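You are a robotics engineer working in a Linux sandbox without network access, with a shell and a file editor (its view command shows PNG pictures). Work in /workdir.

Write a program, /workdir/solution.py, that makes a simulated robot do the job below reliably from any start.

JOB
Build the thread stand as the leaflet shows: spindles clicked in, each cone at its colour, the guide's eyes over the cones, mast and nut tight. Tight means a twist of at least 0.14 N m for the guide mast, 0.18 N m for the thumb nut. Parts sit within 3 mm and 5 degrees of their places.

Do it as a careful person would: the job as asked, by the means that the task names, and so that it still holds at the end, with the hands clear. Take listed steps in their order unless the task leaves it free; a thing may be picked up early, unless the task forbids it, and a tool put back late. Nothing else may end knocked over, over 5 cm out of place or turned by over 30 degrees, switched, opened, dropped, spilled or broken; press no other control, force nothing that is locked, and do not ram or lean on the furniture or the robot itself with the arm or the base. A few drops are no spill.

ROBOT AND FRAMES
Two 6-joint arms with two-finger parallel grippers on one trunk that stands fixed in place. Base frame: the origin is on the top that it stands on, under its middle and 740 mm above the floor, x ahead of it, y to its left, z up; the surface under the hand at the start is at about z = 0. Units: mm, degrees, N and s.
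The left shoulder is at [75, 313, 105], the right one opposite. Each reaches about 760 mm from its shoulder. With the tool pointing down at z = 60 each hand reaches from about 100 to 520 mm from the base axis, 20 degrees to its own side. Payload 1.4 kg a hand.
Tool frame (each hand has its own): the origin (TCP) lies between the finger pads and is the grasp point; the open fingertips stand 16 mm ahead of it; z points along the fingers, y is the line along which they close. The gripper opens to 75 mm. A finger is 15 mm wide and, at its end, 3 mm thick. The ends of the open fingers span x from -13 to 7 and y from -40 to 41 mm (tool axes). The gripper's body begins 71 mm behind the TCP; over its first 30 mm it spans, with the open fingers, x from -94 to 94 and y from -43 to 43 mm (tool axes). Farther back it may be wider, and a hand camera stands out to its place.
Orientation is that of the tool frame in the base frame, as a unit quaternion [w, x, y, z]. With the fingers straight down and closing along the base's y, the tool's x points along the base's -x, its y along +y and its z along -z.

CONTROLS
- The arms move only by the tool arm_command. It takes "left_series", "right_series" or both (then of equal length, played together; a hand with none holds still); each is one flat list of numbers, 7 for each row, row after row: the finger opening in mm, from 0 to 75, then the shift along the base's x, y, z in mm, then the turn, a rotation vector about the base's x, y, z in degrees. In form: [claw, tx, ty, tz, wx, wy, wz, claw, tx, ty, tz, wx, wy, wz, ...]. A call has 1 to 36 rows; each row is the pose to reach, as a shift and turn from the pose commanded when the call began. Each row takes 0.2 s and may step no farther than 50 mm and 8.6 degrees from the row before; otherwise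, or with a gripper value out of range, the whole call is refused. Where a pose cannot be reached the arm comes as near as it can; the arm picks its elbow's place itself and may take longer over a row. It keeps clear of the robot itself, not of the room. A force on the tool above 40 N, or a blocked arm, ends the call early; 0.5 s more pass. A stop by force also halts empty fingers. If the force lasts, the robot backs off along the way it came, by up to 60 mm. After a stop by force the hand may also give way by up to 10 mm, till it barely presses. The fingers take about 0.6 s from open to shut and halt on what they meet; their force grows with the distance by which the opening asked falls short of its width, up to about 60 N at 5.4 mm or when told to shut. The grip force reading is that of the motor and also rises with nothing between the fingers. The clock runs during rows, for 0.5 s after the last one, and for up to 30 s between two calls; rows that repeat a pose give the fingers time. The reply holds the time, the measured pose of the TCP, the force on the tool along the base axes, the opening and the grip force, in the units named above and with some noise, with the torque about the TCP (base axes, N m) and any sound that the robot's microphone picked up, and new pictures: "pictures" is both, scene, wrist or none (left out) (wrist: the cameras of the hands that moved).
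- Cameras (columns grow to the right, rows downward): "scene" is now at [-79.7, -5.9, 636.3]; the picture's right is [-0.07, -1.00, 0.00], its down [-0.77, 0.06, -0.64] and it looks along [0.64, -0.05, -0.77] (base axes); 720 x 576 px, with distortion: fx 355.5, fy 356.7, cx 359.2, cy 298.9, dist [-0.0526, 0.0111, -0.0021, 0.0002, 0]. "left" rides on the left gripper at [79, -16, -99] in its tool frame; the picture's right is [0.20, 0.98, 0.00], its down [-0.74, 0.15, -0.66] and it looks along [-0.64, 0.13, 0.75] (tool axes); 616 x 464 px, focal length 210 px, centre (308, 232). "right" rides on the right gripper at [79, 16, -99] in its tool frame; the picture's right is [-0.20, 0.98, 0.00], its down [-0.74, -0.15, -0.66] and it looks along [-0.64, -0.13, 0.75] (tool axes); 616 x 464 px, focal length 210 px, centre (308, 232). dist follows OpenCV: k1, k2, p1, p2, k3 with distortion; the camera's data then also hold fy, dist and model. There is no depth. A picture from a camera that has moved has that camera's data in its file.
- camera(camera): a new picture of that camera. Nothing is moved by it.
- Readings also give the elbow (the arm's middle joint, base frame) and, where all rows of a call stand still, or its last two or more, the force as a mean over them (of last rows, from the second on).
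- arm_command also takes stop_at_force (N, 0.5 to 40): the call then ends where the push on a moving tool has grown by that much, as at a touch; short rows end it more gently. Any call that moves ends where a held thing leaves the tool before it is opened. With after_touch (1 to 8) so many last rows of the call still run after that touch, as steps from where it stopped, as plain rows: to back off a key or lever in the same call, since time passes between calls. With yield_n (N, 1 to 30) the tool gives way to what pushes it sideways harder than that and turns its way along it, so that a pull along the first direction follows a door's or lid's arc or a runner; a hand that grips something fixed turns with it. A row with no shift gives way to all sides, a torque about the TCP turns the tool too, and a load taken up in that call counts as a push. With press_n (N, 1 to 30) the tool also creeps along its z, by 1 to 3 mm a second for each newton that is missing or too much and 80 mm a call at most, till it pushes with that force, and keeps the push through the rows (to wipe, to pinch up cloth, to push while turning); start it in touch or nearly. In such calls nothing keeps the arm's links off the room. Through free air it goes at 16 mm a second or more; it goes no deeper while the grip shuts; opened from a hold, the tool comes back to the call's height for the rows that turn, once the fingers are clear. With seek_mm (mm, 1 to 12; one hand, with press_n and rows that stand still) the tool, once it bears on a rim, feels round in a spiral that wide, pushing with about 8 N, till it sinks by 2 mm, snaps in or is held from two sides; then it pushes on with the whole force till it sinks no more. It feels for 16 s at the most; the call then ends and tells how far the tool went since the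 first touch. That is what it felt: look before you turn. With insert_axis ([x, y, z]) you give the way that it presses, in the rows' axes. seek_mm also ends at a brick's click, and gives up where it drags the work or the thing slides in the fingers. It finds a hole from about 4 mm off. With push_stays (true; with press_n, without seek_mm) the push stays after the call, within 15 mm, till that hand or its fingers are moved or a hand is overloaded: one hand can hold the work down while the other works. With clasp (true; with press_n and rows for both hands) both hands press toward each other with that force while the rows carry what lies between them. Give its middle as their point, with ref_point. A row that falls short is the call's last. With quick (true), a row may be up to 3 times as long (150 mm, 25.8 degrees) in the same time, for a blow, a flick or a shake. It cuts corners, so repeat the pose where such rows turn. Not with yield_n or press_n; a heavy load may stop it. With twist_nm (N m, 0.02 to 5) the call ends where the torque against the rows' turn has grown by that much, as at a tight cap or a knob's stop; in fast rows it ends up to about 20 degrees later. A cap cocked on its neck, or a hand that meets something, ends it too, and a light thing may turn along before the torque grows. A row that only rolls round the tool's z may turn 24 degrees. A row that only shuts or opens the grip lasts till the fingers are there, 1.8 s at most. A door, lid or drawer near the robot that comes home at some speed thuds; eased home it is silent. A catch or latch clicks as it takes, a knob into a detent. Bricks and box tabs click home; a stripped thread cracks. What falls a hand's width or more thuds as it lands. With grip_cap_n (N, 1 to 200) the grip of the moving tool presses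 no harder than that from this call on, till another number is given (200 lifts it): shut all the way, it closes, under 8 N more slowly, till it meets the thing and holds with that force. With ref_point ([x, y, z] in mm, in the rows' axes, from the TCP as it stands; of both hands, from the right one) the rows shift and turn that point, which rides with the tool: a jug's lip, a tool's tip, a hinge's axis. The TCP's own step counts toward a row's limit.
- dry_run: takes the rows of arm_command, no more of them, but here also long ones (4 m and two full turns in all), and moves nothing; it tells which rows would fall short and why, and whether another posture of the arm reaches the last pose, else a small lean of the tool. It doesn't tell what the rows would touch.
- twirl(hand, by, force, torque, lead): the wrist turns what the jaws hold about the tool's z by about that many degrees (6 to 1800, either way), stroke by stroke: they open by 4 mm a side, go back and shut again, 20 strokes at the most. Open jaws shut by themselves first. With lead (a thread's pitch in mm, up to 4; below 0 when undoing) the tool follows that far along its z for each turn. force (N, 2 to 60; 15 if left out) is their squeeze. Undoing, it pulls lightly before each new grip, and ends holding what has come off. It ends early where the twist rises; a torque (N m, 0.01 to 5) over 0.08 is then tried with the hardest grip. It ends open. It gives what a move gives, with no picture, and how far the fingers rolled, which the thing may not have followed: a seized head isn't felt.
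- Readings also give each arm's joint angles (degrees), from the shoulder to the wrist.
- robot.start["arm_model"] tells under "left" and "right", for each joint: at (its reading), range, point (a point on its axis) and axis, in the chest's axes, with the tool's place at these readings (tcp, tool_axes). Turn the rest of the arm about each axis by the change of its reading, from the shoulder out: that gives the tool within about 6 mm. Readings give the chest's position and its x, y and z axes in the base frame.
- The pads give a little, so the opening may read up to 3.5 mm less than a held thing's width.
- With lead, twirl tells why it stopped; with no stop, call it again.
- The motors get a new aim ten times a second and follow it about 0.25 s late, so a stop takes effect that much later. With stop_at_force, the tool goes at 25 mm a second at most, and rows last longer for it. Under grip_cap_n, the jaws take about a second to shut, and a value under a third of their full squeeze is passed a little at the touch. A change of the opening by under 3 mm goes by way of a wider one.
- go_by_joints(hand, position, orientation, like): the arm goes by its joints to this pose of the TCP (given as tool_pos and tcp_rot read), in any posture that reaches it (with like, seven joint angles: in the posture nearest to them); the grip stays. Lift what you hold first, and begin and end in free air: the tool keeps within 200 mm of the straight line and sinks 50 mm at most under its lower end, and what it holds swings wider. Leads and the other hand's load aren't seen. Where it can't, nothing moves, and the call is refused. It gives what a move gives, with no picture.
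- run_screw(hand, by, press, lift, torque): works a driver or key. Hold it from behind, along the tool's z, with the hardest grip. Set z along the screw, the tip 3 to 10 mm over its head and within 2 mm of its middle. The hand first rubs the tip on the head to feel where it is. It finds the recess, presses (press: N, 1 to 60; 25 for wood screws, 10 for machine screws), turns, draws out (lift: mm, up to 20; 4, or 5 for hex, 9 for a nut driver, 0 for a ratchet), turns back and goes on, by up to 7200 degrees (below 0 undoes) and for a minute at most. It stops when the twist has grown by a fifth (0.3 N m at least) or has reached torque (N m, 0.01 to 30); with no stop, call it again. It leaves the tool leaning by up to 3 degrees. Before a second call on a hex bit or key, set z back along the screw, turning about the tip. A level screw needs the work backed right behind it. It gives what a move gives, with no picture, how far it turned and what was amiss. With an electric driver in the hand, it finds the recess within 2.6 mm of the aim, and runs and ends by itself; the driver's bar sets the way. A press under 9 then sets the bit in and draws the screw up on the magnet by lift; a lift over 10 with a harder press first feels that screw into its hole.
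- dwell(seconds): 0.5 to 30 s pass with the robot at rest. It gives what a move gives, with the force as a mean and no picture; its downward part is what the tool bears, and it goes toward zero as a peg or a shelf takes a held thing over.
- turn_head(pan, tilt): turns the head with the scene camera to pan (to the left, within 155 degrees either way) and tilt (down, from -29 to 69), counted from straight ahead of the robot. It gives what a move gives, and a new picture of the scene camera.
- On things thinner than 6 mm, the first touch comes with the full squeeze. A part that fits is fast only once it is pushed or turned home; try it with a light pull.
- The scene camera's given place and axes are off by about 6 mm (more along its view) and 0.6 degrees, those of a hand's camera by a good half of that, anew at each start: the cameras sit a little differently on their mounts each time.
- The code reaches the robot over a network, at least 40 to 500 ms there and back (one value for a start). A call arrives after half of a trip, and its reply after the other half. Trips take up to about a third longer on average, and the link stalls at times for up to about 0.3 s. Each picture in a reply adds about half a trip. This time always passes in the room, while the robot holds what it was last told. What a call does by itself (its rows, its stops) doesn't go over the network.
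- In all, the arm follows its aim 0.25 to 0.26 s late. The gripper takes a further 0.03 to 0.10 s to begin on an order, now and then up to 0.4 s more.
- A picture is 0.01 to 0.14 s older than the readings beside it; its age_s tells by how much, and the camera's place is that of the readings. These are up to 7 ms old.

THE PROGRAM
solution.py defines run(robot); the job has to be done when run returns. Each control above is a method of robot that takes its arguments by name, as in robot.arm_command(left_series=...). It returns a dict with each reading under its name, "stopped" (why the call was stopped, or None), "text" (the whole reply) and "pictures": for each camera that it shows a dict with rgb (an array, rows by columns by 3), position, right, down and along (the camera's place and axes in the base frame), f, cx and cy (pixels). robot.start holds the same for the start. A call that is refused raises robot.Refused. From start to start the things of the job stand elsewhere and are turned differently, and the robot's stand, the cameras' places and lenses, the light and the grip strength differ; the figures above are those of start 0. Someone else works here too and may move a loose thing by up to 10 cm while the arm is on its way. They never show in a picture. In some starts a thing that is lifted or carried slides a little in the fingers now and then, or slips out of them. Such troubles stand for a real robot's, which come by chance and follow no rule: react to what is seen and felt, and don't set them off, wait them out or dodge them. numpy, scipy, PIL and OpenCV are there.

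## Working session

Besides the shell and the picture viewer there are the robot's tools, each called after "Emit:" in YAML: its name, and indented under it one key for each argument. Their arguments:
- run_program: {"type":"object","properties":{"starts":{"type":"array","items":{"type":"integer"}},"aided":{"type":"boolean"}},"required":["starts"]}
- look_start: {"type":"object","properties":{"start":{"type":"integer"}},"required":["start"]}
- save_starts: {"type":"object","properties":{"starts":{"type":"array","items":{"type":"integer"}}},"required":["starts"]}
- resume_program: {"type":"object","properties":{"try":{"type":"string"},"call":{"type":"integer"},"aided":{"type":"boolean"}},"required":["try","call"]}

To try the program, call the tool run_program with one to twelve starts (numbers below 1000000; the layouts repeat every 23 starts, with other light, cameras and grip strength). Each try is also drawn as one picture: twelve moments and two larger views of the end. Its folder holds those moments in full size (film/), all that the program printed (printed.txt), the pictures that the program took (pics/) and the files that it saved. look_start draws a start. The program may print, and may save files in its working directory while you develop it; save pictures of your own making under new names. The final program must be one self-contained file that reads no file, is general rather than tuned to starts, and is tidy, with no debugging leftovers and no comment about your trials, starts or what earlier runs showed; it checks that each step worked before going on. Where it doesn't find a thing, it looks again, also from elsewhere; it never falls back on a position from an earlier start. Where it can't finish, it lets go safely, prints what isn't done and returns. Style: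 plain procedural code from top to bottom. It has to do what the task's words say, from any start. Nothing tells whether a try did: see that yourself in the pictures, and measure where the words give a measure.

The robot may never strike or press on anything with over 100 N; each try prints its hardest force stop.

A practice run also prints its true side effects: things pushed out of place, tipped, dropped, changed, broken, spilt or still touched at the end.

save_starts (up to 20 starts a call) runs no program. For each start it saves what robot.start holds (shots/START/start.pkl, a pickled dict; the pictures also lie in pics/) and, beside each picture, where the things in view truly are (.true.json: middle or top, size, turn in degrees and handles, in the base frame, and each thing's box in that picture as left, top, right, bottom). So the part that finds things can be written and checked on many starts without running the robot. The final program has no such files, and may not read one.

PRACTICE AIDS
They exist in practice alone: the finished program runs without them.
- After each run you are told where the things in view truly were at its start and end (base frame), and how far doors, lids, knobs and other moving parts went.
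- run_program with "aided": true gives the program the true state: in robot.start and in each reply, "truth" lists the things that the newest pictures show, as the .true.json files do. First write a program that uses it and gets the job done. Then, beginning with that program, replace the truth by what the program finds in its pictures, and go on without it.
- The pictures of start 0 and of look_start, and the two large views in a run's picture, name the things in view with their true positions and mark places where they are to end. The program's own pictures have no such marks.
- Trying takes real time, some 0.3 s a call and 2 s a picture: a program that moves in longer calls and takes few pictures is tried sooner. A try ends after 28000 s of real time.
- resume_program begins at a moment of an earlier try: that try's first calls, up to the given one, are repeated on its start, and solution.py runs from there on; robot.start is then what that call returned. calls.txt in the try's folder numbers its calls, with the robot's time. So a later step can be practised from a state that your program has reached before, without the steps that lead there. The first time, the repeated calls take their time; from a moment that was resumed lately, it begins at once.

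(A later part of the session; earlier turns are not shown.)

```bash
ps aux | grep smoke | head; cd /workdir; sed -n 1,400p solution.py
```

```text
agent    12888  0.0  0.0   4320  2648 ?        S    17:48   0:00 grep smoke
"""Builds the thread stand: mast, spindles, felt pads, adapters, cones, guide and thumb nut.

Every part is a known solid whose outline is fitted in the pictures. One Kalman filter holds the
places of the parts together with the errors of the arms and cameras, so each look also calibrates.
Lengths are in mm and angles in radians unless a name says otherwise.
"""
import itertools

import cv2
import numpy as np
from scipy.spatial.transform import Rotation

# ------------------------------------------------------------------ geometry

DEG = np.pi / 180
UP = np.array([0.0, 0.0, 1.0])
norm = np.linalg.norm


def rot_x(angle):
    c, s = np.cos(angle), np.sin(angle)
    return np.array([[1, 0, 0], [0, c, -s], [0, s, c]])


def rot_y(angle):
    c, s = np.cos(angle), np.sin(angle)
    return np.array([[c, 0, s], [0, 1, 0], [-s, 0, c]])


def rot_z(angle):
    c, s = np.cos(angle), np.sin(angle)
    return np.array([[c, -s, 0], [s, c, 0], [0, 0, 1]])


def turn(vector):
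    return cv2.Rodrigues(np.array(vector, float))[0]


def turn_vector(matrix):
    return Rotation.from_matrix(matrix).as_rotvec()


def chain(outer, inner):
    """A pose is (position, rotation matrix); this puts inner into the frame that holds outer."""
    return outer[0] + outer[1] @ inner[0], outer[1] @ inner[1]


def invert(pose):
    return -pose[0] @ pose[1], pose[1].T


def raised(pose, height):
    return pose[0] + height * UP, pose[1]


def wrap(angle, period=2 * np.pi):
    return (angle + period / 2) % period - period / 2


def heading(matrix):
    return np.arctan2(matrix[1, 0], matrix[0, 0])


def lean(pose):
    return np.arccos(np.clip(pose[1][2, 2], -1, 1))


def ramp(value, low, high):
    return np.clip((value - low) / (high - low), 0, 1)


# ------------------------------------------------------------------ the arms

SIDE = {"left": 1.0, "right": -1.0}
OTHER = {"left": "right", "right": "left"}
SHOULDER = {hand: np.array([60.0, 300 * side, 105.0]) for hand, side in SIDE.items()}
UPPER_ARM = np.array([0.0, 0.0, 264.0])
FOREARM = np.array([-60.0, 0.0, 245.0])
WRIST = np.array([0.0, 0.0, 74.0])
TOOL = np.array([43.9, 0.0, 166.3])
JOINT_LOW = np.array([-145, -85, 26, -88, -88, -118]) * DEG
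JOINT_HIGH = np.array([145, 115, 172, 88, 88, 118]) * DEG
CAMERA_AXES = Rotation.from_matrix([[0.2030, -0.7386, -0.6428], [0.9792, 0.1531, 0.1333],
                                    [0.0, -0.6565, 0.7543]]).as_matrix()
MOUNT = {hand: (np.array([78.5, -16.1 * side, -99.5]),
                np.diag([1, side, 1]) @ CAMERA_AXES @ np.diag([side, 1, 1])) for hand, side in SIDE.items()}


def links(hand, joints):
    """The poses of upper arm, forearm, wrist and tool."""
    swing = rot_z(joints[0])
    upper = SHOULDER[hand] + 20 * swing[:, 0], swing @ rot_y(joints[1])
    fore = chain(upper, (UPPER_ARM, rot_y(joints[2])))
    wrist = chain(fore, (FOREARM, rot_y(joints[3])))
    palm = chain(wrist, (WRIST, rot_x(joints[4]) @ rot_z(joints[5])))
    return upper, fore, wrist, (palm[0] + palm[1] @ TOOL, palm[1])


def forward(hand, joints):
    return links(hand, joints)[3]


def inverse(hand, pose):
    """The joint angles for a tool pose; beyond the reach they lie outside the joints' ranges."""
    palm = pose[0] - pose[1] @ TOOL - SHOULDER[hand]
    swing = np.arctan2(palm[1], palm[0])
    axes = rot_z(-swing) @ pose[1]
    pitch = np.arctan2(axes[0, 2], axes[2, 2]) % (2 * np.pi)
    out = np.hypot(palm[0], palm[1]) - 20 - WRIST[2] * np.sin(pitch)
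    high = palm[2] - WRIST[2] * np.cos(pitch)
    first, second = UPPER_ARM[2], np.hypot(FOREARM[0], FOREARM[2])
    bend = np.arccos(min(max((out ** 2 + high ** 2 - first ** 2 - second ** 2) / (2 * first * second), -1), 1))
    shoulder = np.arctan2(out, high) - np.arctan2(second * np.sin(bend), first + second * np.cos(bend))
    elbow = bend + np.arctan2(-FOREARM[0], FOREARM[2])
    return np.array([swing, shoulder, elbow, pitch - shoulder - elbow,
                     -np.arcsin(min(max(axes[1, 2], -1), 1)), np.arctan2(axes[1, 0], axes[1, 1])])


def joint_margin(joints):
    return min((joints - JOINT_LOW).min(), (JOINT_HIGH - joints).min())


def weight_torques(joints):
    """Roughly what the arm's own weight puts on each joint, in N m."""
    pitch = joints[1] + joints[2] + joints[3]
    wrist = 1.9 * np.sin(pitch)
    elbow = wrist + 5.2 * np.sin(joints[1] + joints[2] - 14 * DEG)
    aside = np.sin(joints[4]) * np.cos(pitch)
    return np.array([0, elbow + 8.4 * np.sin(joints[1]), elbow, wrist, 0.2 * aside + 0.2 * np.tanh(4 * aside), 0])


def balls_along(start, end, radius, spacing):
    count = int(norm(np.subtract(end, start)) / spacing) + 2
    return np.c_[np.linspace(start, end, count), np.full(count, radius)]


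FINGER_BALLS = np.vstack([balls_along((back + r, r, z), (6.5 - r, r, z), r, 1.5 * r) for z, back, r in (
    (14, -5, 2), (10, -9, 2.2), (5, -14, 2.8), (-1, -20, 3.5), (-9, -28, 5), (-19, -40, 7), (-32, -60, 9),
    (-52, -95, 13))] + [balls_along((-84, 29, -60), (-22, 29, -60), 12, 16)])
BODY_BALLS = np.vstack([balls_along((x, -38, -80), (x, 38, -80), 11, 13) for x in (-10, -28, -46, -65, -84)]
                       + [balls_along((x, -30, -65), (x, 30, -65), 8, 12) for x in (-20, -42, -64, -86)]
                       + [balls_along((-48, 0, -105), (-44, 0, -170), 36, 25),
                          balls_along((-15, -4, -116), (75, -15, -108), 5, 9), [[85, -17, -106, 17]]])


def hand_balls(hand, gap):
    """Balls (x, y, z, radius) in the tool's frame: those of the gripper's body and camera, and those of its fingers."""
    finger = FINGER_BALLS + [0, gap / 2, 0, 0]
    return BODY_BALLS * [1, SIDE[hand], 1, 1], np.vstack([finger, finger * [1, -1, 1, 1]])


def placed(pose, balls):
    return np.c_[balls[:, :3] @ pose[1].T + pose[0], balls[:, 3]]


LINK_BALLS = (np.vstack([balls_along((0, 0, 30), (0, 0, 200), 38, 35), [[0, 0, 225, 50], [0, 0, 264, 52]]]),
              np.vstack([balls_along((-60, 0, 40), FOREARM, 38, 35), [[-25, 0, 20, 48]]]),
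              np.array([[0, 0, 0, 45], [0, 0, 45, 40], [-62, 0, 74, 42], [-50, 0, 35, 35]], float))


# ------------------------------------------------------------------ the parts

COLOURS = ("red", "blue", "green", "yellow")
CORNERS = np.array([[1, 1, 0], [1, -1, 0], [-1, -1, 0], [-1, 1, 0]], float)
PLATE_TOP = 17.0
PLATE_HALF = 104.8
HOLES = 56.0 * CORNERS
DOTS = 89.3 * CORNERS
RACK_TOP = 20.0
RACK_HALF = np.array([88.0, 22.0, RACK_TOP / 2])
RACK_HOLES = {f"spindle {k}": np.array([44.0 * k - 66, 0, 0]) for k in range(4)}
PIN = 11.0
PART_KINDS = {**{colour: colour for colour in COLOURS}, "guide": "guide",
              **{f"{kind} {k}": kind for kind in ("pad", "adapter") for k in range(4)},
              "nut": "nut", "mast": "mast", "rack": "rack", **{name: "spindle" for name in RACK_HOLES}}


def solid(colour, profile, rounding=0.0, creases=(), at=(0, 0, 0), axes=np.eye(3)):
    """A turned body. Its profile of (radius, height) runs out along the bottom, up, and in along the top.

    A body without a colour takes up room, but is not looked for in the pictures.
    """
    return dict(colour=colour, profile=np.array(profile, float), rounding=rounding, creases=creases,
                pose=(np.array(at, float), axes))


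def drum(radius, bottom, top):
    return [(0, bottom), (radius, bottom), (radius, top), (0, top)]


def washer(inner, outer, top):
    return [(inner, 0), (outer, 0), (outer, top), (inner, top), (inner, 0)]


def cone_shape(colour):
    return [solid("grey", [(0, 0), (27.45, 0), (27.05, 8), (0, 8)], 0.8),
            solid(colour, [(0, 8), (27.05, 8), (20.3, 95), (0, 95)], 1),
            solid("grey", [(0, 95), (13, 95), (11.9, 105), (8.75, 105), (8.75, 95)], 0.6, creases=(3,))]


SHAPES = {
    "plate": [solid(None, drum(4, 0, 13))] + [solid(None, drum(11, -PLATE_TOP, -2), at=at) for at in HOLES],
    "rack": [solid(None, drum(18, -RACK_TOP, -2), at=at) for at in RACK_HOLES.values()],
    "mast": [solid("steel", [(0, 0), (17, 0), (10, 14), (7, 14), (7, 145), (14, 145), (14, 165), (2.5, 165),
                             (2.5, 191), (0, 191)], 0.8)],
    "spindle": [solid("steel", [(0, 0), (3, 0), (4.8, 2.5), (4.8, PIN), (6, PIN), (6, 103.5), (4, 106), (0, 106)], 0.5)],
    "pad": [solid("dark", washer(6.3, 28, 10), 0.8, creases=(3,))],
    "adapter": [solid("dark", [(6.3, 0), (17.4, 0), (17.4, 8.5), (12.9, 34), (6.3, 34), (6.3, 0)], 1, creases=(4,))],
    "guide": [solid("dark", washer(3.1, 15.8, 16), 0.8, creases=(3,))]
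             + [solid("light", washer(3.1, 7.9, 4), 1, at=at) for at in HOLES]
             + [solid(None, drum(2, 15, 70), at=2 * UP, axes=rot_z(angle * DEG) @ rot_y(90 * DEG))
                for angle in (45, 135, 225, 315)],
    "nut": [solid("brass", [(0, 0), (8.8, 0), (8.8, 12), (15.1, 12), (15.1, 24), (0, 24)], 1.7)],
    **{colour: cone_shape(colour) for colour in COLOURS},
}
RESTING_LEANS_DEG = {"rack": [0], "mast": [0, 91], "spindle": [90], "pad": [0], "adapter": [0, 99, 180], "guide": [0, 180],
                     "nut": [0, 62, 90, 180], **{colour: [0, 94.5] for colour in COLOURS}}


def frusta_of(shape):
    """Rows of (foot x y z, axis x y z, length, foot radius, top radius) that fill a shape."""
    rows = []
    for body in shape:
        place, axes = body["pose"]
        for (r0, z0), (r1, z1) in zip(body["profile"], body["profile"][1:]):
            if z1 > z0:
                rows.append([*(place + z0 * axes[:, 2]), *axes[:, 2], z1 - z0, r0, r1])
    return np.array(rows)


FRUSTA = {kind: frusta_of(shape) for kind, shape in SHAPES.items()}
MIDDLE = {kind: (rows[:, 2] + rows[:, 5] * rows[:, 6]).max() / 2 * UP for kind, rows in FRUSTA.items()}


def frusta_at(kind, pose):
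    rows = FRUSTA[kind]
    return np.c_[rows[:, :3] @ pose[1].T + pose[0], rows[:, 3:6] @ pose[1].T, rows[:, 6:]]


def middle_of(kind, pose):
    return pose[0] + pose[1] @ MIDDLE[kind]


def tipped(kind, pose, change):
    """A part's pose after a shift and a turn about its middle."""
    axes = turn(change[3:]) @ pose[1]
    return middle_of(kind, pose) + change[:3] - axes @ MIDDLE[kind], axes


def end_for_end(kind, pose):
    return tipped(kind, pose, np.r_[0, 0, 0, np.pi * pose[1][:, 0]])


def standing_on(kind, spot, axes):
    """The pose of a part so turned that has its middle over a spot and its lowest point at the spot's height."""
    rows = frusta_at(kind, (np.zeros(3), axes))
    slant = norm(rows[:, 3:5], axis=1)
    lowest = (rows[:, 2] + np.minimum(-rows[:, 7] * slant, rows[:, 5] * rows[:, 6] - rows[:, 8] * slant)).min()
    return spot - np.r_[(axes @ MIDDLE[kind])[:2], lowest], axes


# ------------------------------------------------------------------ what is believed

BELIEF = {"mean": np.zeros(0), "cov": np.zeros((0, 0)), "slots": {}}
PARTS = {}
LOST = {}
ARMS = {}
ARM_SPREAD = np.r_[np.array([1.0, 1.2, 1.5, 2.5, 3.0, 2.0]) * DEG,        # zero error of each joint
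                   np.array([0, 0.04, 0.04, 0.20, 0.6, 0]) * DEG,         # its give for each N m
                   np.array([0.06, 0.03, 0.02, 0.04, 0.06, 0.06]) * DEG,  # its play
                   2, 2, 6, np.full(3, 0.35 * DEG),                       # the camera's seat
                   3, 3, 3, np.array([1.2, 1.2, 0.1]) * DEG]              # the arm's footing
ARM_MEAN = np.r_[np.zeros(6), np.array([0, 0.06, 0.02, 0.35, 1.2, 0]) * DEG,
                 np.array([-0.13, -0.04, 0, -0.03, -0.06, -0.09]) * DEG, np.zeros(12)]
POSTURE_SPREAD = np.array([0.08, 0.1, 0.1, 0.2, 0.2, 0.15]) * DEG


def believe(name, spread, mean=0.0):
    """Starts the unknowns of this name afresh, independent of all others."""
    if name not in BELIEF["slots"]:
        BELIEF["slots"][name] = len(BELIEF["mean"]) + np.arange(len(spread))
        BELIEF["mean"] = np.pad(BELIEF["mean"], (0, len(spread)))
        BELIEF["cov"] = np.pad(BELIEF["cov"], (0, len(spread)))
    slot = BELIEF["slots"][name]
    BELIEF["mean"][slot] = mean
    BELIEF["cov"][slot] = BELIEF["cov"][:, slot] = 0
    BELIEF["cov"][slot, slot] = np.square(spread)


def doubt(name, modes, keep=1.0):
    """Widens the belief in some unknowns; each column of modes is one way in which they may have changed."""
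    slot = BELIEF["slots"][name]
    BELIEF["mean"][slot] *= keep
    BELIEF["cov"][slot] *= keep
    BELIEF["cov"][:, slot] *= keep
    BELIEF["cov"][np.ix_(slot, slot)] += modes @ modes.T


def value(name):
    return BELIEF["mean"][BELIEF["slots"][name]]


def pose_spread(sideways, height, tilt_deg, yaw_deg):
    return np.array([sideways, sideways, height, tilt_deg * DEG, tilt_deg * DEG, yaw_deg * DEG])


def about(pivot, spread):
    """The modes of a pose that may shift, and turn about a pivot that is given from its origin."""
    modes = np.eye(6)
    modes[:3, 3:] = np.cross(pivot, np.eye(3)).T
    return modes * spread


def start_belief():
    BELIEF.update(mean=np.zeros(0), cov=np.zeros((0, 0)), slots={})
    PARTS.clear()
    LOST.clear()
    believe("scene", np.r_[3.5, 3.5, 9, np.full(3, 0.45 * DEG)])
    for hand in SIDE:
        believe(hand, ARM_SPREAD, ARM_MEAN)
        believe(hand + " posture", POSTURE_SPREAD)
        ARMS[hand] = dict(joints=None, slack=np.zeros(6), gap=75.0)


def note_joints(hand, joints):
    """Takes in a new reading: the play shifts sides, and what held for the last posture fades."""
    arm = ARMS[hand]
    if arm["joints"] is not None:
        change = joints - arm["joints"]
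        arm["slack"] = np.clip(arm["slack"] + change / (0.2 * DEG), -1, 1)
        keep = np.exp(-norm(change) / (40 * DEG) - 0.05 * min(norm(change) / DEG, 1))
        doubt(hand + " posture", np.diag(POSTURE_SPREAD) * np.sqrt(1 - keep ** 2), keep)
    arm["joints"] = joints


def note_reply(reply):
    for hand, side in SIDE.items():
        if hand + "_tool_pos" in reply:
            read = np.delete(reply[hand + "_joint angles"], 2) - [0, 0, 0, 0, 90, 0]
            by_joints = forward(hand, read * [-side, 1, 1, 1, -side, -side] * DEG)[1]
            axes = Rotation.from_quat(np.roll(reply[hand + "_tcp_rot"], -1)).as_matrix()
            axes = turn(0.3 * turn_vector(by_joints @ axes.T)) @ axes
            note_joints(hand, inverse(hand, (np.array(reply[hand + "_tool_pos"], float), axes)))
            ARMS[hand].update(gap=reply[hand + "_finger_gap"], torque=np.array(reply[hand + "_wrist_torque"]))


def joint_error(hand, joints):
    """How far the links truly stand from what the motors read."""
    errors = value(hand)
    return (errors[:6] + errors[6:12] * weight_torques(joints) + errors[12:18] * ARMS[hand]["slack"]
            + value(hand + " posture"))


def footing(hand):
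    error = value(hand)[24:]
    axes = turn(error[3:])
    return SHOULDER[hand] + error[:3] - axes @ SHOULDER[hand], axes


def pose_at(hand, joints):
    """Where the tool truly is when the motors read these angles."""
    return chain(footing(hand), forward(hand, joints + joint_error(hand, joints)))


def joints_for(hand, pose):
    """What the motors read when the tool truly is at this pose."""
    joints = inverse(hand, chain(invert(footing(hand)), pose))
    return joints - joint_error(hand, joints - joint_error(hand, joints))


def tool_pose(hand):
    return pose_at(hand, ARMS[hand]["joints"])


def arm_balls(hand, joints, gap):
    """Balls that fill the upper arm, forearm, wrist, gripper and fingers: five arrays in the base frame."""
    foot = footing(hand)
    poses = [chain(foot, pose) for pose in links(hand, joints + joint_error(hand, joints))]
    return [placed(pose, balls) for pose, balls in zip(poses + poses[3:], LINK_BALLS + hand_balls(hand, gap))]


def camera_seat(hand):
    error = value(hand)[18:24]
    return chain(MOUNT[hand], (error[:3], turn(error[3:])))


def camera_pose(view):
    name = view["camera"]
    if name == "scene":
        return chain(view["given"], (value(name)[:3], turn(value(name)[3:])))
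    return chain(pose_at(name, view["joints"]), camera_seat(name))


def set_part(name, kind, pose, spread, holder=None, pivot=0.0):
    """Puts a part at a pose in the base frame, or in the frame of the hand, plate or rack that holds it."""
    PARTS.setdefault(name, {}).update(kind=kind, pose=pose, holder=holder, misses=0, close_ups=0, unsure=False)
    believe(name, np.zeros(6))
    doubt(name, about(pose[1] @ (pivot * UP), spread))
```

```bash
cd /workdir/dev; ls -la /tmp/s1.txt /tmp/s2.txt; cat /tmp/s1.txt /tmp/s2.txt; sed -n 1,200p smoke.py
```

```text
-rw-r--r-- 1 agent agent 117 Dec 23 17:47 /tmp/s1.txt
-rw-r--r-- 1 agent agent 386 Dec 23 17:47 /tmp/s2.txt
Trying again, as the guide has slipped.
18:53 [263, 694.9000000000002] cpu 28 tight travels [-1] screw [148, 124] []
Trying again, as force mast.
Trying again, as force spindle 0.
Trying again, as force spindle 0.
Trying again, as drop spindle 3.
  fell spindle 3 90 [380.  31.   0.]
Trying again, as force red.
Trying again, as force guide.
Trying again, as force guide.
Trying again, as the guide has slipped.
18:85 [310, 890.1999999999999] cpu 33 tight travels [] screw [136, 104] [('spindle 3', 8)]
"""Kinematic stand-in for the robot: finds Python errors and planning dead ends. smoke.py RUN:START ...  (env DROP=p: random drops)"""
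__name__='x'
exec(open('t7.py').read())
import collections
def keep_state(*a): pass
CL=[0,0]; rng=np.random.default_rng(int(os.environ.get('SEED',0))); DROP=float(os.environ.get('DROP',0)); FELL={}
def play(hand,commands,**o):
    arm=ARMS[hand]; arm['command']=commands[-1]; note_joints(hand,commands[-1]-arm['ease']); CL[0]+=1; CL[1]+=.5+.2*len(commands)
    arm['force']=np.zeros(3); arm['torque']=np.array([0,0,.5]); ROBOT['heard']='snap'
    arm['gap']=arm['grip']
    if arm['grip']==0:
        p=tool_pose(hand)[0]; n=min((n for n in PARTS if n not in('plate','rack')),key=lambda n:norm(chain(part_pose(n),(hold_of(PARTS[n]['kind'],grip_on(hand,n))[0]*UP,I))[0]-p)); arm['gap']=hold_of(PARTS[n]['kind'],grip_on(hand,n))[1]-1.5
        if held_by(hand) in FELL: arm['gap']=0
        elif held_by(hand) and rng.random()<DROP:
            if rng.random()<.5: FELL[n]=part_pose(n)[0]; arm['gap']=0; raise Trouble('drop '+n)
            raise Trouble('force '+n)
        if 'twist_nm' in o:
            BELIEF['mean'][BELIEF['slots'][n][2]]-=1; return dict(stopped='torque')
    return dict(stopped=None)
def act(*a,**k): pass
def take_stand(h,j): pass
def snap(c): return {}
def look(c,*f,reach=0): return dict(seen=collections.defaultdict(lambda:all(n not in FELL for n in f),plate=True))
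def measure(v,n,*a,**k): return n not in FELL
def find_missing(v,names):
    for n in list(FELL):
      if n in missing():
        k=PART_KINDS[n]; a=rng.choice(RESTING_LEANS_DEG[k][:1 if k=='guide' else 9])
        for _ in range(500):
            sp=(FELL[n]+rng.normal(0,50,3))*[1,1,0]; P=standing_on(k,sp+17*over_plate(sp)*UP,rot_z(rng.uniform(0,7))@rot_y(a*DEG))
            if gaps_to(placed(P,SKIN[k]),surroundings(n))[:-1].min()>-1: break
        print('  fell',n,a,sp.round()); set_part(n,k,P,pose_spread(1,1,1,1)); PARTS[n]['unsure']=True; PARTS[n]['P']=P; KEPT[n]=P; del FELL[n]
KEPT={}
def locate(n,views,r): set_part(n,PART_KINDS[n],KEPT[n],pose_spread(1,1,1,1))
for i in sys.argv[1:]:
    load(i); NOTES.clear(); t0=time.time(); CL[:]=0,0; ROBOT['pan']=5; FELL.clear()
    for a in ARMS.values(): a.update(command=a['joints'],ease=np.zeros(6),friction=np.ones(6),gap=75,width=0)
    try:
      for seats,fasten in leaflet():
        for kind,seat in hardest_first(seats):
            if any(p['kind']==kind and p['holder']!='plate' for p in PARTS.values()): install(kind,seat,fasten)
            else: set_part(next(n for n in PART_KINDS if PART_KINDS[n]==kind and n not in PARTS),kind,seat['pose'],pose_spread(1,1,1,1),'plate')
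      for h in SIDE: park(h)
    except Trouble as x: print('FAILED',x)
    print(i,CL,'cpu',round(time.time()-t0),'tight travels',[round(n[3]) for n in NOTES if n[0]=='  travel' and n[3]<0],'screw',[round(n[2]-n[3]) for n in NOTES if n[0]=='screw'],[(n[1],round(n[3])) for n in NOTES if n[0]=='PLAN' and n[3]>7],flush=True)
```

```bash
cd /workdir/dev; export OMP_NUM_THREADS=1 OPENBLAS_NUM_THREADS=1; python3 strip.py; cd /workdir; python3 -c "
import solution; print(solution.run)"; md5sum solution.py; cp solution.py /workdir/dev/clean_027.py; cp -r src src027; tail -n 70 solution.py; ls /workdir
```

```text
2420 lines; longest [129, 129, 129, 129, 130, 130, 130, 131, 131, 131, 131, 131]
<function run at 0x7f29f2e7fb00>
54b6b311cb41e6251984cdbe87d434ee  solution.py
    troubles = []
    for attempt in range(12):
        try:
            if attempt - 1 in troubles:
                recover(kind, seat, keep=len(troubles) % 2)
            name = occupant(kind, seat)
            if name and (seat["fast"] or fasten is slide_on) and sits_well(name, seat, min(2 + 0.15 * attempt, 3)):
                return
            if name:
                regrasp(name, seat)
            elif not any(map(held_by, SIDE)):
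                fetch(kind, seat)
                ROBOT["heard"] = ""
            hand = next(filter(held_by, SIDE))
            if not name or (fasten is slide_on and height_over(name, seat) > seat["entry"] - 12):
                name = held_by(hand)
                insert(hand, name, seat)
            fasten(hand, name, seat)
            inspect(name, seat, hand)
        except Trouble as trouble:
            print(f"Trying again, as {trouble}.")
            troubles.append(attempt)
    persist(free_hands, kind, seat)
    raise Trouble(f"the {kind} could not be put in its place")


def persist(action, *arguments):
    """Does something, and begins it anew a few times if it goes wrong."""
    for _ in range(3):
        try:
            return action(*arguments)
        except Trouble as trouble:
            print(f"Trying again, as {trouble}.")
    return action(*arguments)


def leaflet():
    """For each of STEPS, the kinds of its parts with their seats, and the way to fasten them."""
    return [([("mast", seat_on("plate", 0 * UP, 13))], screw_on),
            ([("spindle", seat_on("plate", hole - PIN * UP, PIN)) for hole in HOLES], click_in),
            ([("pad", seat_on("plate", hole, 95, 32)) for hole in HOLES], slide_on),
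            ([("adapter", seat_on("plate", hole + 10 * UP, 85, 22)) for hole in HOLES], slide_on),
            ([(colour, seat_on("plate", hole + 10 * UP, 85)) for colour, hole in zip(PARTS["plate"]["colours"], HOLES)], slide_on),
            ([("guide", GUIDE_SEAT)], slide_on),
            ([("nut", seat_on("plate", 181 * UP, 10))], screw_on)]


def run(robot):
    start_belief()
    start_arms(robot)
    undone = list(STEPS)
    try:
        for hand in SIDE:
            persist(park_high, hand)
        persist(survey)
        for hand in SIDE:
            persist(calibrate, hand)
        persist(seek, [name for name in missing() if name not in PARTS])
        for seats, fasten in leaflet():
            for kind, seat in hardest_first(seats) + seats:
                install(kind, seat, fasten)
            print(f"Done: {undone.pop(0)}.")
    except Trouble as trouble:
        print(f"Stopped, as {trouble}. Not done: {', '.join(undone)}.")
    try:
        for hand in SIDE:
            if not held_by(hand):
                persist(park, hand)
    except Trouble as trouble:
        print(f"An arm is not parked, as {trouble}.")
__pycache__
dev
pics
runs
shots
solution.py
src
src017
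src018
src020
src021
src022
src023
src024
src027
start0
v
```

Emit:
run_program:
  starts: [230,232,234,236,238,240,242,244,245,248,251]
  aided: false

```text
start 230: the program ran to its end; ended at 1574 s after 827 calls; force stops 0; side effects: none; picture: runs/027_start230/film.png
truly, at the start (base frame, mm): felt pad middle [177.0, 162.0, 5.0], turned -60.0 degrees; cone adapter middle [363.0, 368.0, 17.0], turned -119.0 degrees; red overlock cone middle [565.0, -216.0, 53.0], turned 169.0 degrees; felt pad middle [279.0, 229.0, 5.0], turned -56.0 degrees; cone adapter middle [436.0, 359.0, 17.0], turned 91.0 degrees; blue overlock cone middle [396.0, -340.0, 53.0], turned -42.0 degrees; felt pad middle [514.0, 158.0, 5.0], turned 83.0 degrees; cone adapter middle [521.0, 513.0, 17.0], turned -22.0 degrees; yellow overlock cone middle [535.0, -307.0, 53.0], turned 134.0 degrees; felt pad middle [399.0, 257.0, 5.0], turned 137.0 degrees; cone adapter middle [347.0, 444.0, 17.0], turned 1.0 degrees; green overlock cone middle [444.0, -235.0, 53.0], turned 74.0 degrees; thread guide middle [202.0, -180.0, 8.0], turned -75.0 degrees; spindle middle [501.0, 382.0, 62.0], turned -91.0 degrees; spindle middle [500.0, 338.0, 62.0], turned -91.0 degrees; spindle middle [499.0, 294.0, 62.0], turned -91.0 degrees
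truly, at the end (base frame, mm): felt pad middle [410.0, -6.0, 22.0], turned -31.0 degrees; red overlock cone middle [408.0, 106.0, 80.0], turned 153.0 degrees; felt pad middle [298.0, -6.0, 22.0], turned -70.0 degrees; blue overlock cone middle [409.0, -6.0, 80.0], turned 34.0 degrees; felt pad middle [298.0, 106.0, 22.0], turned 67.0 degrees; yellow overlock cone middle [297.0, 107.0, 80.0], turned 163.0 degrees; felt pad middle [410.0, 106.0, 22.0], turned 77.0 degrees; green overlock cone middle [298.0, -6.0, 80.0], turned 104.0 degrees; thread guide middle [355.0, 50.0, 190.0], turned 0.0 degrees; guide mast middle [354.0, 50.0, 113.0], turned 164.0 degrees; thumb nut middle [354.0, 50.0, 210.0], turned 60.0 degrees
Done: mast.
Done: spindles.
Done: felt pads.
Done: adapters.
Done: cones.
Done: guide.
Done: thumb nut.

start 232: the program ran to its end; ended at 1952 s after 872 calls; force stops 0; side effects: none; picture: runs/027_start232/film.png
truly, at the start (base frame, mm): felt pad middle [462.0, 187.0, 5.0], turned 173.0 degrees; cone adapter middle [280.0, 459.0, 17.0], turned 159.0 degrees; red overlock cone middle [478.0, -203.0, 53.0], turned -64.0 degrees; felt pad middle [220.0, 568.0, 5.0], turned 63.0 degrees; cone adapter middle [138.0, 239.0, 17.0], turned -142.0 degrees; blue overlock cone middle [343.0, -410.0, 53.0], turned 88.0 degrees; felt pad middle [224.0, 278.0, 5.0], turned 6.0 degrees; cone adapter middle [277.0, 348.0, 17.0], turned 103.0 degrees; yellow overlock cone middle [625.0, -269.0, 53.0], turned -153.0 degrees; felt pad middle [534.0, 447.0, 5.0], turned -164.0 degrees; cone adapter middle [171.0, 449.0, 17.0], turned -111.0 degrees; green overlock cone middle [489.0, -16.0, 53.0], turned -95.0 degrees; thread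 guide middle [210.0, -104.0, 8.0], turned -76.0 degrees; spindle middle [402.0, 428.0, 62.0], turned -77.0 degrees; spindle middle [412.0, 385.0, 62.0], turned -77.0 degrees; spindle middle [424.0, 340.0, 62.0], turned -78.0 degrees
truly, at the end (base frame, mm): felt pad middle [360.0, 44.0, 22.0], turned -171.0 degrees; red overlock cone middle [360.0, 157.0, 80.0], turned -81.0 degrees; felt pad middle [360.0, 156.0, 22.0], turned 2.0 degrees; blue overlock cone middle [360.0, 44.0, 80.0], turned 177.0 degrees; felt pad middle [248.0, 44.0, 22.0], turned -114.0 degrees; yellow overlock cone middle [248.0, 156.0, 80.0], turned -138.0 degrees; felt pad middle [248.0, 156.0, 22.0], turned -164.0 degrees; green overlock cone middle [248.0, 44.0, 80.0], turned -65.0 degrees; thread guide middle [304.0, 100.0, 190.0], turned -90.0 degrees; guide mast middle [304.0, 100.0, 113.0], turned -63.0 degrees; thumb nut middle [304.0, 100.0, 210.0], turned -169.0 degrees
Done: mast.
Done: spindles.
Done: felt pads.
Trying again, as the adapter is not where it was.
Done: adapters.
Done: cones.
Done: guide.
Done: thumb nut.

start 234: the program ran to its end; ended at 1593 s after 831 calls; force stops 0; side effects: none; picture: runs/027_start234/film.png
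truly, at the start (base frame, mm): felt pad middle [264.0, 482.0, 5.0], turned 58.0 degrees; red overlock cone middle [425.0, 3.0, 53.0], turned -97.0 degrees; felt pad middle [131.0, 423.0, 5.0], turned 69.0 degrees; cone adapter middle [277.0, 598.0, 17.0], turned -175.0 degrees; blue overlock cone middle [324.0, -131.0, 53.0], turned 40.0 degrees; felt pad middle [254.0, 682.0, 5.0], turned 122.0 degrees; cone adapter middle [336.0, 632.0, 17.0], turned -33.0 degrees; yellow overlock cone middle [503.0, -5.0, 53.0], turned -172.0 degrees; felt pad middle [153.0, 656.0, 5.0], turned -84.0 degrees; green overlock cone middle [356.0, 129.0, 53.0], turned 51.0 degrees; thread guide middle [168.0, 74.0, 8.0], turned 148.0 degrees; spindle middle [433.0, 600.0, 62.0], turned -87.0 degrees; spindle middle [435.0, 556.0, 62.0], turned -87.0 degrees; spindle middle [437.0, 512.0, 62.0], turned -87.0 degrees; spindle middle [439.0, 468.0, 62.0], turned -87.0 degrees; guide mast middle [198.0, -93.0, 96.0], turned 82.0 degrees
truly, at the end (base frame, mm): felt pad middle [359.0, 244.0, 22.0], turned 37.0 degrees; red overlock cone middle [359.0, 355.0, 80.0], turned -51.0 degrees; felt pad middle [248.0, 244.0, 22.0], turned -95.0 degrees; blue overlock cone middle [360.0, 243.0, 80.0], turned 71.0 degrees; felt pad middle [248.0, 356.0, 22.0], turned 34.0 degrees; yellow overlock cone middle [249.0, 357.0, 80.0], turned -158.0 degrees; felt pad middle [360.0, 356.0, 22.0], turned -159.0 degrees; green overlock cone middle [247.0, 243.0, 80.0], turned 67.0 degrees; thread guide middle [303.0, 300.0, 190.0], turned 180.0 degrees; guide mast middle [304.0, 300.0, 113.0], turned 156.0 degrees; thumb nut middle [304.0, 300.0, 210.0], turned -66.0 degrees
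Done: mast.
Done: spindles.
Done: felt pads.
Done: adapters.
Done: cones.
Done: guide.
Done: thumb nut.

start 236: the program ran to its end; ended at 2105 s after 913 calls; force stops 0; side effects: none; picture: runs/027_start236/film.png
truly, at the start (base frame, mm): felt pad middle [40.0, 130.0, 5.0], turned -5.0 degrees; cone adapter middle [272.0, 520.0, 17.0], turned 154.0 degrees; red overlock cone middle [369.0, -131.0, 53.0], turned -153.0 degrees; felt pad middle [160.0, 406.0, 5.0], turned -104.0 degrees; cone adapter middle [483.0, 496.0, 17.0], turned -13.0 degrees; blue overlock cone middle [315.0, -225.0, 53.0], turned -27.0 degrees; felt pad middle [293.0, 379.0, 5.0], turned 88.0 degrees; cone adapter middle [233.0, 457.0, 17.0], turned 157.0 degrees; yellow overlock cone middle [481.0, -221.0, 53.0], turned 137.0 degrees; felt pad middle [413.0, 251.0, 5.0], turned -109.0 degrees; cone adapter middle [260.0, 649.0, 17.0], turned -80.0 degrees; green overlock cone middle [395.0, -27.0, 53.0], turned -179.0 degrees; thread guide middle [147.0, -87.0, 8.0], turned -86.0 degrees; spindle middle [399.0, 483.0, 62.0], turned -99.0 degrees; spindle middle [393.0, 440.0, 62.0], turned -99.0 degrees; spindle middle [381.0, 404.0, 62.0], turned -102.0 degrees
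truly, at the end (base frame, mm): felt pad middle [310.0, 94.0, 22.0], turned -20.0 degrees; red overlock cone middle [309.0, 206.0, 80.0], turned -167.0 degrees; felt pad middle [310.0, 206.0, 22.0], turned -89.0 degrees; blue overlock cone middle [310.0, 93.0, 80.0], turned 48.0 degrees; felt pad middle [198.0, 206.0, 22.0], turned -2.0 degrees; yellow overlock cone middle [198.0, 206.0, 80.0], turned 121.0 degrees; felt pad middle [198.0, 94.0, 22.0], turned -78.0 degrees; green overlock cone middle [198.0, 93.0, 80.0], turned -164.0 degrees; thread guide middle [254.0, 151.0, 190.0], turned -90.0 degrees; guide mast middle [254.0, 150.0, 113.0], turned 13.0 degrees; thumb nut middle [254.0, 150.0, 210.0], turned 113.0 degrees
Trying again, as the mast jams before it is down.
Done: mast.
Done: spindles.
Done: felt pads.
Done: adapters.
Done: cones.
Done: guide.
Done: thumb nut.

start 238: the program ran to its end; ended at 1739 s after 813 calls; force stops 0; side effects: none; picture: runs/027_start238/film.png
truly, at the start (base frame, mm): felt pad middle [157.0, 200.0, 5.0], turned -58.0 degrees; cone adapter middle [263.0, 303.0, 17.0], turned 144.0 degrees; red overlock cone middle [470.0, -321.0, 53.0], turned -69.0 degrees; felt pad middle [615.0, 334.0, 5.0], turned -86.0 degrees; cone adapter middle [375.0, 403.0, 17.0], turned 146.0 degrees; blue overlock cone middle [428.0, -446.0, 53.0], turned 86.0 degrees; felt pad middle [523.0, 228.0, 5.0], turned 100.0 degrees; yellow overlock cone middle [597.0, -312.0, 53.0], turned -76.0 degrees; felt pad middle [179.0, 81.0, 5.0], turned 87.0 degrees; cone adapter middle [340.0, 293.0, 17.0], turned -85.0 degrees; green overlock cone middle [519.0, -222.0, 53.0], turned -110.0 degrees; thread guide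 middle [319.0, -285.0, 8.0], turned -118.0 degrees; spindle middle [433.0, 266.0, 62.0], turned -87.0 degrees; spindle middle [439.0, 216.0, 62.0], turned -87.0 degrees; spindle middle [442.0, 172.0, 62.0], turned -87.0 degrees; spindle middle [444.0, 128.0, 62.0], turned -87.0 degrees
truly, at the end (base frame, mm): felt pad middle [298.0, -106.0, 22.0], turned -135.0 degrees; red overlock cone middle [409.0, 5.0, 80.0], turned -41.0 degrees; blue overlock cone middle [411.0, -106.0, 80.0], turned 175.0 degrees; felt pad middle [298.0, 6.0, 22.0], turned 56.0 degrees; yellow overlock cone middle [298.0, 5.0, 80.0], turned -62.0 degrees; felt pad middle [410.0, -107.0, 22.0], turned 116.0 degrees; green overlock cone middle [298.0, -106.0, 80.0], turned -66.0 degrees; thread guide middle [355.0, -50.0, 190.0], turned -90.0 degrees; guide mast middle [354.0, -50.0, 113.0], turned 154.0 degrees; thumb nut middle [354.0, -50.0, 210.0], turned -40.0 degrees
Done: mast.
Done: spindles.
Done: felt pads.
Done: adapters.
Done: cones.
Done: guide.
Done: thumb nut.

start 240: the program ran to its end; ended at 2006 s after 963 calls; force stops 0; side effects: none; picture: runs/027_start240/film.png
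truly, at the start (base frame, mm): felt pad middle [291.0, 125.0, 5.0], turned -125.0 degrees; cone adapter middle [175.0, 200.0, 17.0], turned 139.0 degrees; red overlock cone middle [602.0, -313.0, 53.0], turned 72.0 degrees; felt pad middle [240.0, 437.0, 5.0], turned -62.0 degrees; cone adapter middle [259.0, 321.0, 17.0], turned -65.0 degrees; blue overlock cone middle [468.0, -394.0, 53.0], turned 41.0 degrees; felt pad middle [332.0, 253.0, 5.0], turned -97.0 degrees; cone adapter middle [561.0, 167.0, 17.0], turned 149.0 degrees; yellow overlock cone middle [598.0, -444.0, 53.0], turned -40.0 degrees; felt pad middle [380.0, 486.0, 5.0], turned 25.0 degrees; cone adapter middle [537.0, 343.0, 17.0], turned 103.0 degrees; green overlock cone middle [526.0, -207.0, 53.0], turned 143.0 degrees; thread guide middle [387.0, -243.0, 8.0], turned 82.0 degrees; spindle middle [483.0, 252.0, 62.0], turned -107.0 degrees; spindle middle [471.0, 210.0, 62.0], turned -107.0 degrees; spindle middle [458.0, 168.0, 62.0], turned -107.0 degrees
truly, at the end (base frame, mm): felt pad middle [411.0, -105.0, 22.0], turned -81.0 degrees; red overlock cone middle [411.0, 6.0, 80.0], turned 71.0 degrees; felt pad middle [298.0, 6.0, 22.0], turned -153.0 degrees; blue overlock cone middle [411.0, -106.0, 80.0], turned 132.0 degrees; felt pad middle [410.0, 6.0, 22.0], turned -172.0 degrees; yellow overlock cone middle [298.0, 7.0, 80.0], turned -11.0 degrees; felt pad middle [298.0, -106.0, 22.0], turned -21.0 degrees; green overlock cone middle [299.0, -106.0, 80.0], turned 173.0 degrees; thread guide middle [353.0, -50.0, 190.0], turned 89.0 degrees; spindle middle [298.0, 6.0, 59.0], turned -165.0 degrees; guide mast middle [354.0, -50.0, 113.0], turned 158.0 degrees; thumb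 nut middle [354.0, -50.0, 210.0], turned -56.0 degrees
Done: mast.
Trying again, as the spindle does not click in.
Trying again, as the spindle does not click in.
Trying again, as the left arm was stopped: stopped in row 8 (left hand): the held thing left the tool; the commanded pose is now the measured one.
Done: spindles.
Done: felt pads.
Done: adapters.
Done: cones.
Done: guide.
Done: thumb nut.

start 242: the program ran to its end; ended at 1683 s after 811 calls; force stops 0; side effects: none; picture: runs/027_start242/film.png
truly, at the start (base frame, mm): felt pad middle [257.0, 204.0, 5.0], turned 57.0 degrees; cone adapter middle [233.0, 286.0, 17.0], turned -164.0 degrees; red overlock cone middle [557.0, -239.0, 53.0], turned -77.0 degrees; felt pad middle [461.0, -9.0, 5.0], turned -18.0 degrees; cone adapter middle [340.0, 409.0, 17.0], turned -115.0 degrees; blue overlock cone middle [299.0, -472.0, 53.0], turned -97.0 degrees; felt pad middle [114.0, 20.0, 5.0], turned 38.0 degrees; cone adapter middle [352.0, 477.0, 17.0], turned 170.0 degrees; yellow overlock cone middle [468.0, -369.0, 53.0], turned 118.0 degrees; felt pad middle [90.0, 164.0, 5.0], turned -176.0 degrees; cone adapter middle [563.0, 348.0, 17.0], turned -26.0 degrees; green overlock cone middle [461.0, -206.0, 53.0], turned -169.0 degrees; thread guide middle [328.0, -225.0, 8.0], turned 96.0 degrees; spindle middle [443.0, 350.0, 62.0], turned -96.0 degrees; spindle middle [439.0, 306.0, 62.0], turned -96.0 degrees; spindle middle [434.0, 262.0, 62.0], turned -96.0 degrees
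truly, at the end (base frame, mm): felt pad middle [360.0, -57.0, 22.0], turned 117.0 degrees; red overlock cone middle [360.0, 55.0, 80.0], turned -76.0 degrees; felt pad middle [248.0, 56.0, 22.0], turned 27.0 degrees; blue overlock cone middle [360.0, -57.0, 80.0], turned 7.0 degrees; felt pad middle [360.0, 56.0, 22.0], turned 52.0 degrees; yellow overlock cone middle [248.0, 55.0, 80.0], turned 163.0 degrees; felt pad middle [249.0, -56.0, 22.0], turned 123.0 degrees; green overlock cone middle [247.0, -56.0, 80.0], turned -141.0 degrees; thread guide middle [303.0, 0.0, 190.0], turned -180.0 degrees; guide mast middle [304.0, 0.0, 113.0], turned -27.0 degrees; thumb nut middle [304.0, 0.0, 210.0], turned -82.0 degrees
Done: mast.
Done: spindles.
Done: felt pads.
Done: adapters.
Done: cones.
Done: guide.
Done: thumb nut.

start 244: the program ran to its end; ended at 1829 s after 854 calls; force stops 0; side effects: none; picture: runs/027_start244/film.png
truly, at the start (base frame, mm): felt pad middle [273.0, 583.0, 5.0], turned -79.0 degrees; cone adapter middle [616.0, 445.0, 17.0], turned 136.0 degrees; red overlock cone middle [379.0, -250.0, 53.0], turned 179.0 degrees; felt pad middle [329.0, 474.0, 5.0], turned -51.0 degrees; cone adapter middle [474.0, 238.0, 17.0], turned -40.0 degrees; blue overlock cone middle [469.0, -423.0, 53.0], turned 106.0 degrees; felt pad middle [269.0, 262.0, 5.0], turned -1.0 degrees; cone adapter middle [223.0, 448.0, 17.0], turned 160.0 degrees; yellow overlock cone middle [569.0, -277.0, 53.0], turned 51.0 degrees; felt pad middle [253.0, 360.0, 5.0], turned 142.0 degrees; cone adapter middle [502.0, 360.0, 17.0], turned -166.0 degrees; green overlock cone middle [471.0, -153.0, 53.0], turned 178.0 degrees; thread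 guide middle [141.0, -80.0, 8.0], turned 96.0 degrees; spindle middle [421.0, 447.0, 62.0], turned -94.0 degrees; spindle middle [418.0, 403.0, 62.0], turned -94.0 degrees; spindle middle [413.0, 366.0, 62.0], turned -95.0 degrees
truly, at the end (base frame, mm): felt pad middle [410.0, 106.0, 22.0], turned 150.0 degrees; red overlock cone middle [410.0, 106.0, 80.0], turned 171.0 degrees; felt pad middle [298.0, -7.0, 22.0], turned -111.0 degrees; blue overlock cone middle [409.0, -7.0, 80.0], turned -163.0 degrees; felt pad middle [410.0, -6.0, 22.0], turned 30.0 degrees; yellow overlock cone middle [298.0, 106.0, 80.0], turned 66.0 degrees; felt pad middle [298.0, 106.0, 22.0], turned 54.0 degrees; green overlock cone middle [298.0, -5.0, 80.0], turned -151.0 degrees; thread guide middle [355.0, 51.0, 190.0], turned -180.0 degrees; guide mast middle [354.0, 50.0, 113.0], turned -143.0 degrees; thumb nut middle [354.0, 50.0, 210.0], turned 95.0 degrees
Done: mast.
Done: spindles.
Done: felt pads.
Done: adapters.
Trying again, as the left arm was stopped: stopped in row 13 (left hand): the held thing left the tool; the commanded pose is now the measured one.
Done: cones.
Done: guide.
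Done: thumb nut.

start 245: the program ran to its end; ended at 1981 s after 816 calls; force stops 0; side effects: none; picture: runs/027_start245/film.png
truly, at the start (base frame, mm): felt pad middle [483.0, 332.0, 5.0], turned -106.0 degrees; cone adapter middle [214.0, 662.0, 17.0], turned 160.0 degrees; red overlock cone middle [419.0, -60.0, 53.0], turned -67.0 degrees; felt pad middle [368.0, 496.0, 5.0], turned -175.0 degrees; cone adapter middle [137.0, 530.0, 17.0], turned -28.0 degrees; blue overlock cone middle [270.0, -94.0, 53.0], turned 57.0 degrees; felt pad middle [474.0, 188.0, 5.0], turned -102.0 degrees; cone adapter middle [532.0, 651.0, 17.0], turned 169.0 degrees; yellow overlock cone middle [476.0, -149.0, 53.0], turned 26.0 degrees; felt pad middle [138.0, 444.0, 5.0], turned -28.0 degrees; green overlock cone middle [401.0, 50.0, 53.0], turned 4.0 degrees; thread guide middle [280.0, 50.0, 8.0], turned -80.0 degrees; spindle middle [485.0, 550.0, 62.0], turned -99.0 degrees; spindle middle [478.0, 507.0, 62.0], turned -99.0 degrees; spindle middle [471.0, 463.0, 62.0], turned -99.0 degrees; spindle middle [464.0, 420.0, 62.0], turned -99.0 degrees
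truly, at the end (base frame, mm): felt pad middle [248.0, 306.0, 22.0], turned -107.0 degrees; red overlock cone middle [359.0, 307.0, 80.0], turned -83.0 degrees; felt pad middle [360.0, 306.0, 22.0], turned 154.0 degrees; blue overlock cone middle [359.0, 193.0, 80.0], turned 87.0 degrees; felt pad middle [248.0, 194.0, 22.0], turned -118.0 degrees; yellow overlock cone middle [248.0, 304.0, 80.0], turned 100.0 degrees; felt pad middle [360.0, 194.0, 22.0], turned -133.0 degrees; green overlock cone middle [248.0, 194.0, 80.0], turned 34.0 degrees; thread guide middle [304.0, 250.0, 190.0], turned -90.0 degrees; guide mast middle [304.0, 250.0, 113.0], turned -172.0 degrees; thumb nut middle [304.0, 250.0, 210.0], turned 146.0 degrees
Done: mast.
Done: spindles.
Done: felt pads.
Trying again, as the adapter is not where it was.
Done: adapters.
Done: cones.
Done: guide.
Done: thumb nut.

start 248: the program ran to its end; ended at 1592 s after 782 calls; force stops 0; side effects: none; picture: runs/027_start248/film.png
truly, at the start (base frame, mm): felt pad middle [162.0, 107.0, 5.0], turned 112.0 degrees; cone adapter middle [270.0, 186.0, 17.0], turned 52.0 degrees; red overlock cone middle [444.0, -308.0, 53.0], turned -83.0 degrees; felt pad middle [158.0, 269.0, 5.0], turned 139.0 degrees; cone adapter middle [445.0, 390.0, 17.0], turned -127.0 degrees; blue overlock cone middle [468.0, -406.0, 53.0], turned -84.0 degrees; felt pad middle [315.0, 355.0, 5.0], turned 179.0 degrees; cone adapter middle [532.0, -17.0, 17.0], turned -28.0 degrees; yellow overlock cone middle [574.0, -404.0, 53.0], turned 19.0 degrees; felt pad middle [315.0, 433.0, 5.0], turned -12.0 degrees; cone adapter middle [501.0, 234.0, 17.0], turned -117.0 degrees; green overlock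 cone middle [527.0, -97.0, 53.0], turned -168.0 degrees; thread guide middle [311.0, -251.0, 8.0], turned -80.0 degrees; spindle middle [406.0, 272.0, 62.0], turned -103.0 degrees; spindle middle [396.0, 229.0, 62.0], turned -103.0 degrees; spindle middle [386.0, 187.0, 62.0], turned -103.0 degrees
truly, at the end (base frame, mm): felt pad middle [409.0, -106.0, 22.0], turned 127.0 degrees; red overlock cone middle [409.0, 7.0, 80.0], turned -53.0 degrees; felt pad middle [298.0, 6.0, 22.0], turned -42.0 degrees; blue overlock cone middle [410.0, -106.0, 80.0], turned -8.0 degrees; felt pad middle [298.0, -106.0, 22.0], turned -167.0 degrees; yellow overlock cone middle [298.0, 7.0, 80.0], turned 63.0 degrees; green overlock cone middle [297.0, -106.0, 80.0], turned -167.0 degrees; thread guide middle [354.0, -51.0, 190.0], turned 0.0 degrees; guide mast middle [354.0, -50.0, 113.0], turned 110.0 degrees; thumb nut middle [354.0, -50.0, 210.0], turned -122.0 degrees
Done: mast.
Done: spindles.
Done: felt pads.
Done: adapters.
Done: cones.
Done: guide.
Done: thumb nut.

start 251: the program ran to its end; ended at 1585 s after 792 calls; force stops 0; side effects: none; picture: runs/027_start251/film.png
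truly, at the start (base frame, mm): felt pad middle [280.0, 388.0, 5.0], turned 50.0 degrees; cone adapter middle [149.0, -3.0, 17.0], turned 168.0 degrees; red overlock cone middle [452.0, -309.0, 53.0], turned -86.0 degrees; felt pad middle [380.0, 275.0, 5.0], turned 161.0 degrees; cone adapter middle [397.0, 177.0, 17.0], turned 153.0 degrees; blue overlock cone middle [431.0, -503.0, 53.0], turned -45.0 degrees; felt pad middle [538.0, -65.0, 5.0], turned -47.0 degrees; cone adapter middle [561.0, 70.0, 17.0], turned -141.0 degrees; yellow overlock cone middle [534.0, -410.0, 53.0], turned -22.0 degrees; felt pad middle [464.0, 381.0, 5.0], turned -146.0 degrees; cone adapter middle [282.0, 253.0, 17.0], turned 159.0 degrees; green overlock cone middle [475.0, -218.0, 53.0], turned 118.0 degrees; thread guide middle [239.0, -246.0, 8.0], turned -93.0 degrees; spindle middle [495.0, 245.0, 62.0], turned -92.0 degrees; spindle middle [494.0, 201.0, 62.0], turned -92.0 degrees; spindle middle [493.0, 157.0, 62.0], turned -92.0 degrees
truly, at the end (base frame, mm): felt pad middle [298.0, 6.0, 22.0], turned -26.0 degrees; red overlock cone middle [409.0, 5.0, 80.0], turned -57.0 degrees; felt pad middle [298.0, -106.0, 22.0], turned -169.0 degrees; blue overlock cone middle [410.0, -106.0, 80.0], turned 45.0 degrees; felt pad middle [410.0, -106.0, 22.0], turned -2.0 degrees; yellow overlock cone middle [299.0, 6.0, 80.0], turned 8.0 degrees; felt pad middle [410.0, 6.0, 22.0], turned 93.0 degrees; green overlock cone middle [297.0, -108.0, 80.0], turned 147.0 degrees; thread guide middle [354.0, -50.0, 190.0], turned -91.0 degrees; guide mast middle [354.0, -50.0, 113.0], turned 137.0 degrees; thumb nut middle [354.0, -50.0, 210.0], turned 22.0 degrees
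Done: mast.
Done: spindles.
Done: felt pads.
Done: adapters.
Done: cones.
Done: guide.
Done: thumb nut.
```

```bash
cd /workdir/runs; ls 027_start230 027_start230/film; head -c 1500 027_start230/calls.txt; echo; for d in 027_*; do echo $d $(grep -c -i snap $d/calls.txt) $(grep -c -i "crack" $d/calls.txt) $(grep -c -i "thud" $d/calls.txt); done; python3 -c "
from PIL import Image
print(Image.open('027_start230/film.png').size)"
```

```text
027_start230:
calls.txt
film
film.png
pics
printed.txt
solution.py

027_start230/film:
00_0s.png
01_53s.png
02_126s.png
03_221s.png
04_340s.png
05_483s.png
06_677s.png
07_777s.png
08_944s.png
09_1058s.png
10_1381s.png
11_1574s.png
1 7.4 s arm_command
2 8.2 s go_by_joints
3 15.6 s arm_command
4 16.4 s go_by_joints
5 17.6 s turn_head
6 17.7 s camera
7 31.4 s arm_command
8 32.2 s go_by_joints
9 32.3 s camera
10 36.3 s arm_command
11 37.1 s go_by_joints
12 37.1 s camera
13 40.8 s arm_command
14 41.6 s go_by_joints
15 41.6 s camera
16 47.1 s arm_command
17 47.9 s go_by_joints
18 48.0 s camera
19 51.8 s arm_command
20 52.5 s go_by_joints
21 52.6 s camera
22 57.5 s arm_command
23 58.3 s go_by_joints
24 58.4 s camera
25 62.6 s arm_command
26 63.4 s go_by_joints
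27 63.5 s camera
28 71.4 s arm_command
29 72.1 s go_by_joints
30 79.6 s arm_command
31 80.3 s go_by_joints
32 80.4 s camera
33 84.2 s arm_command
34 85.0 s go_by_joints
35 85.0 s camera
36 88.8 s arm_command
37 89.6 s go_by_joints
38 89.7 s camera
39 95.5 s arm_command
40 96.2 s go_by_joints
41 96.3 s camera
42 100.5 s arm_command
43 101.3 s go_by_joints
44 101.4 s camera
45 106.5 s arm_command
46 107.3 s go_by_joints
47 107.4 s camera
48 111.6 s arm_command
49 112.4 s go_by_joints
50 112.5 s camera
51 113.0 s camera
52 118.4 s arm_command
53 119.2 s go_by_joints
54 119.2 s camera
55 121.8 s arm_command
56 121.9 s camera
57 123.6 s arm_command
58 125.0 s arm_command
59 126.3 s arm_command
60 127.7 s arm_command
61 128.7 s arm_command
62 131.1 s arm_command
63 131.2 s camera
64 137.3 s arm_command
65 138.1 s go_by_joints
66 138.1 s camera
67 140.5 s arm_command
68 140.6 s camera
69 142.5 s arm_command
70 143.9 s arm_command
71 146.1 s arm_command
72 147.
027_start230 0 0 0
027_start232 0 0 0
027_start234 0 0 0
027_start236 0 0 0
027_start238 0 0 0
027_start240 0 0 0
027_start242 0 0 0
027_start244 0 0 0
027_start245 0 0 0
027_start248 0 0 0
027_start251 0 0 0
(1280, 1000)
```

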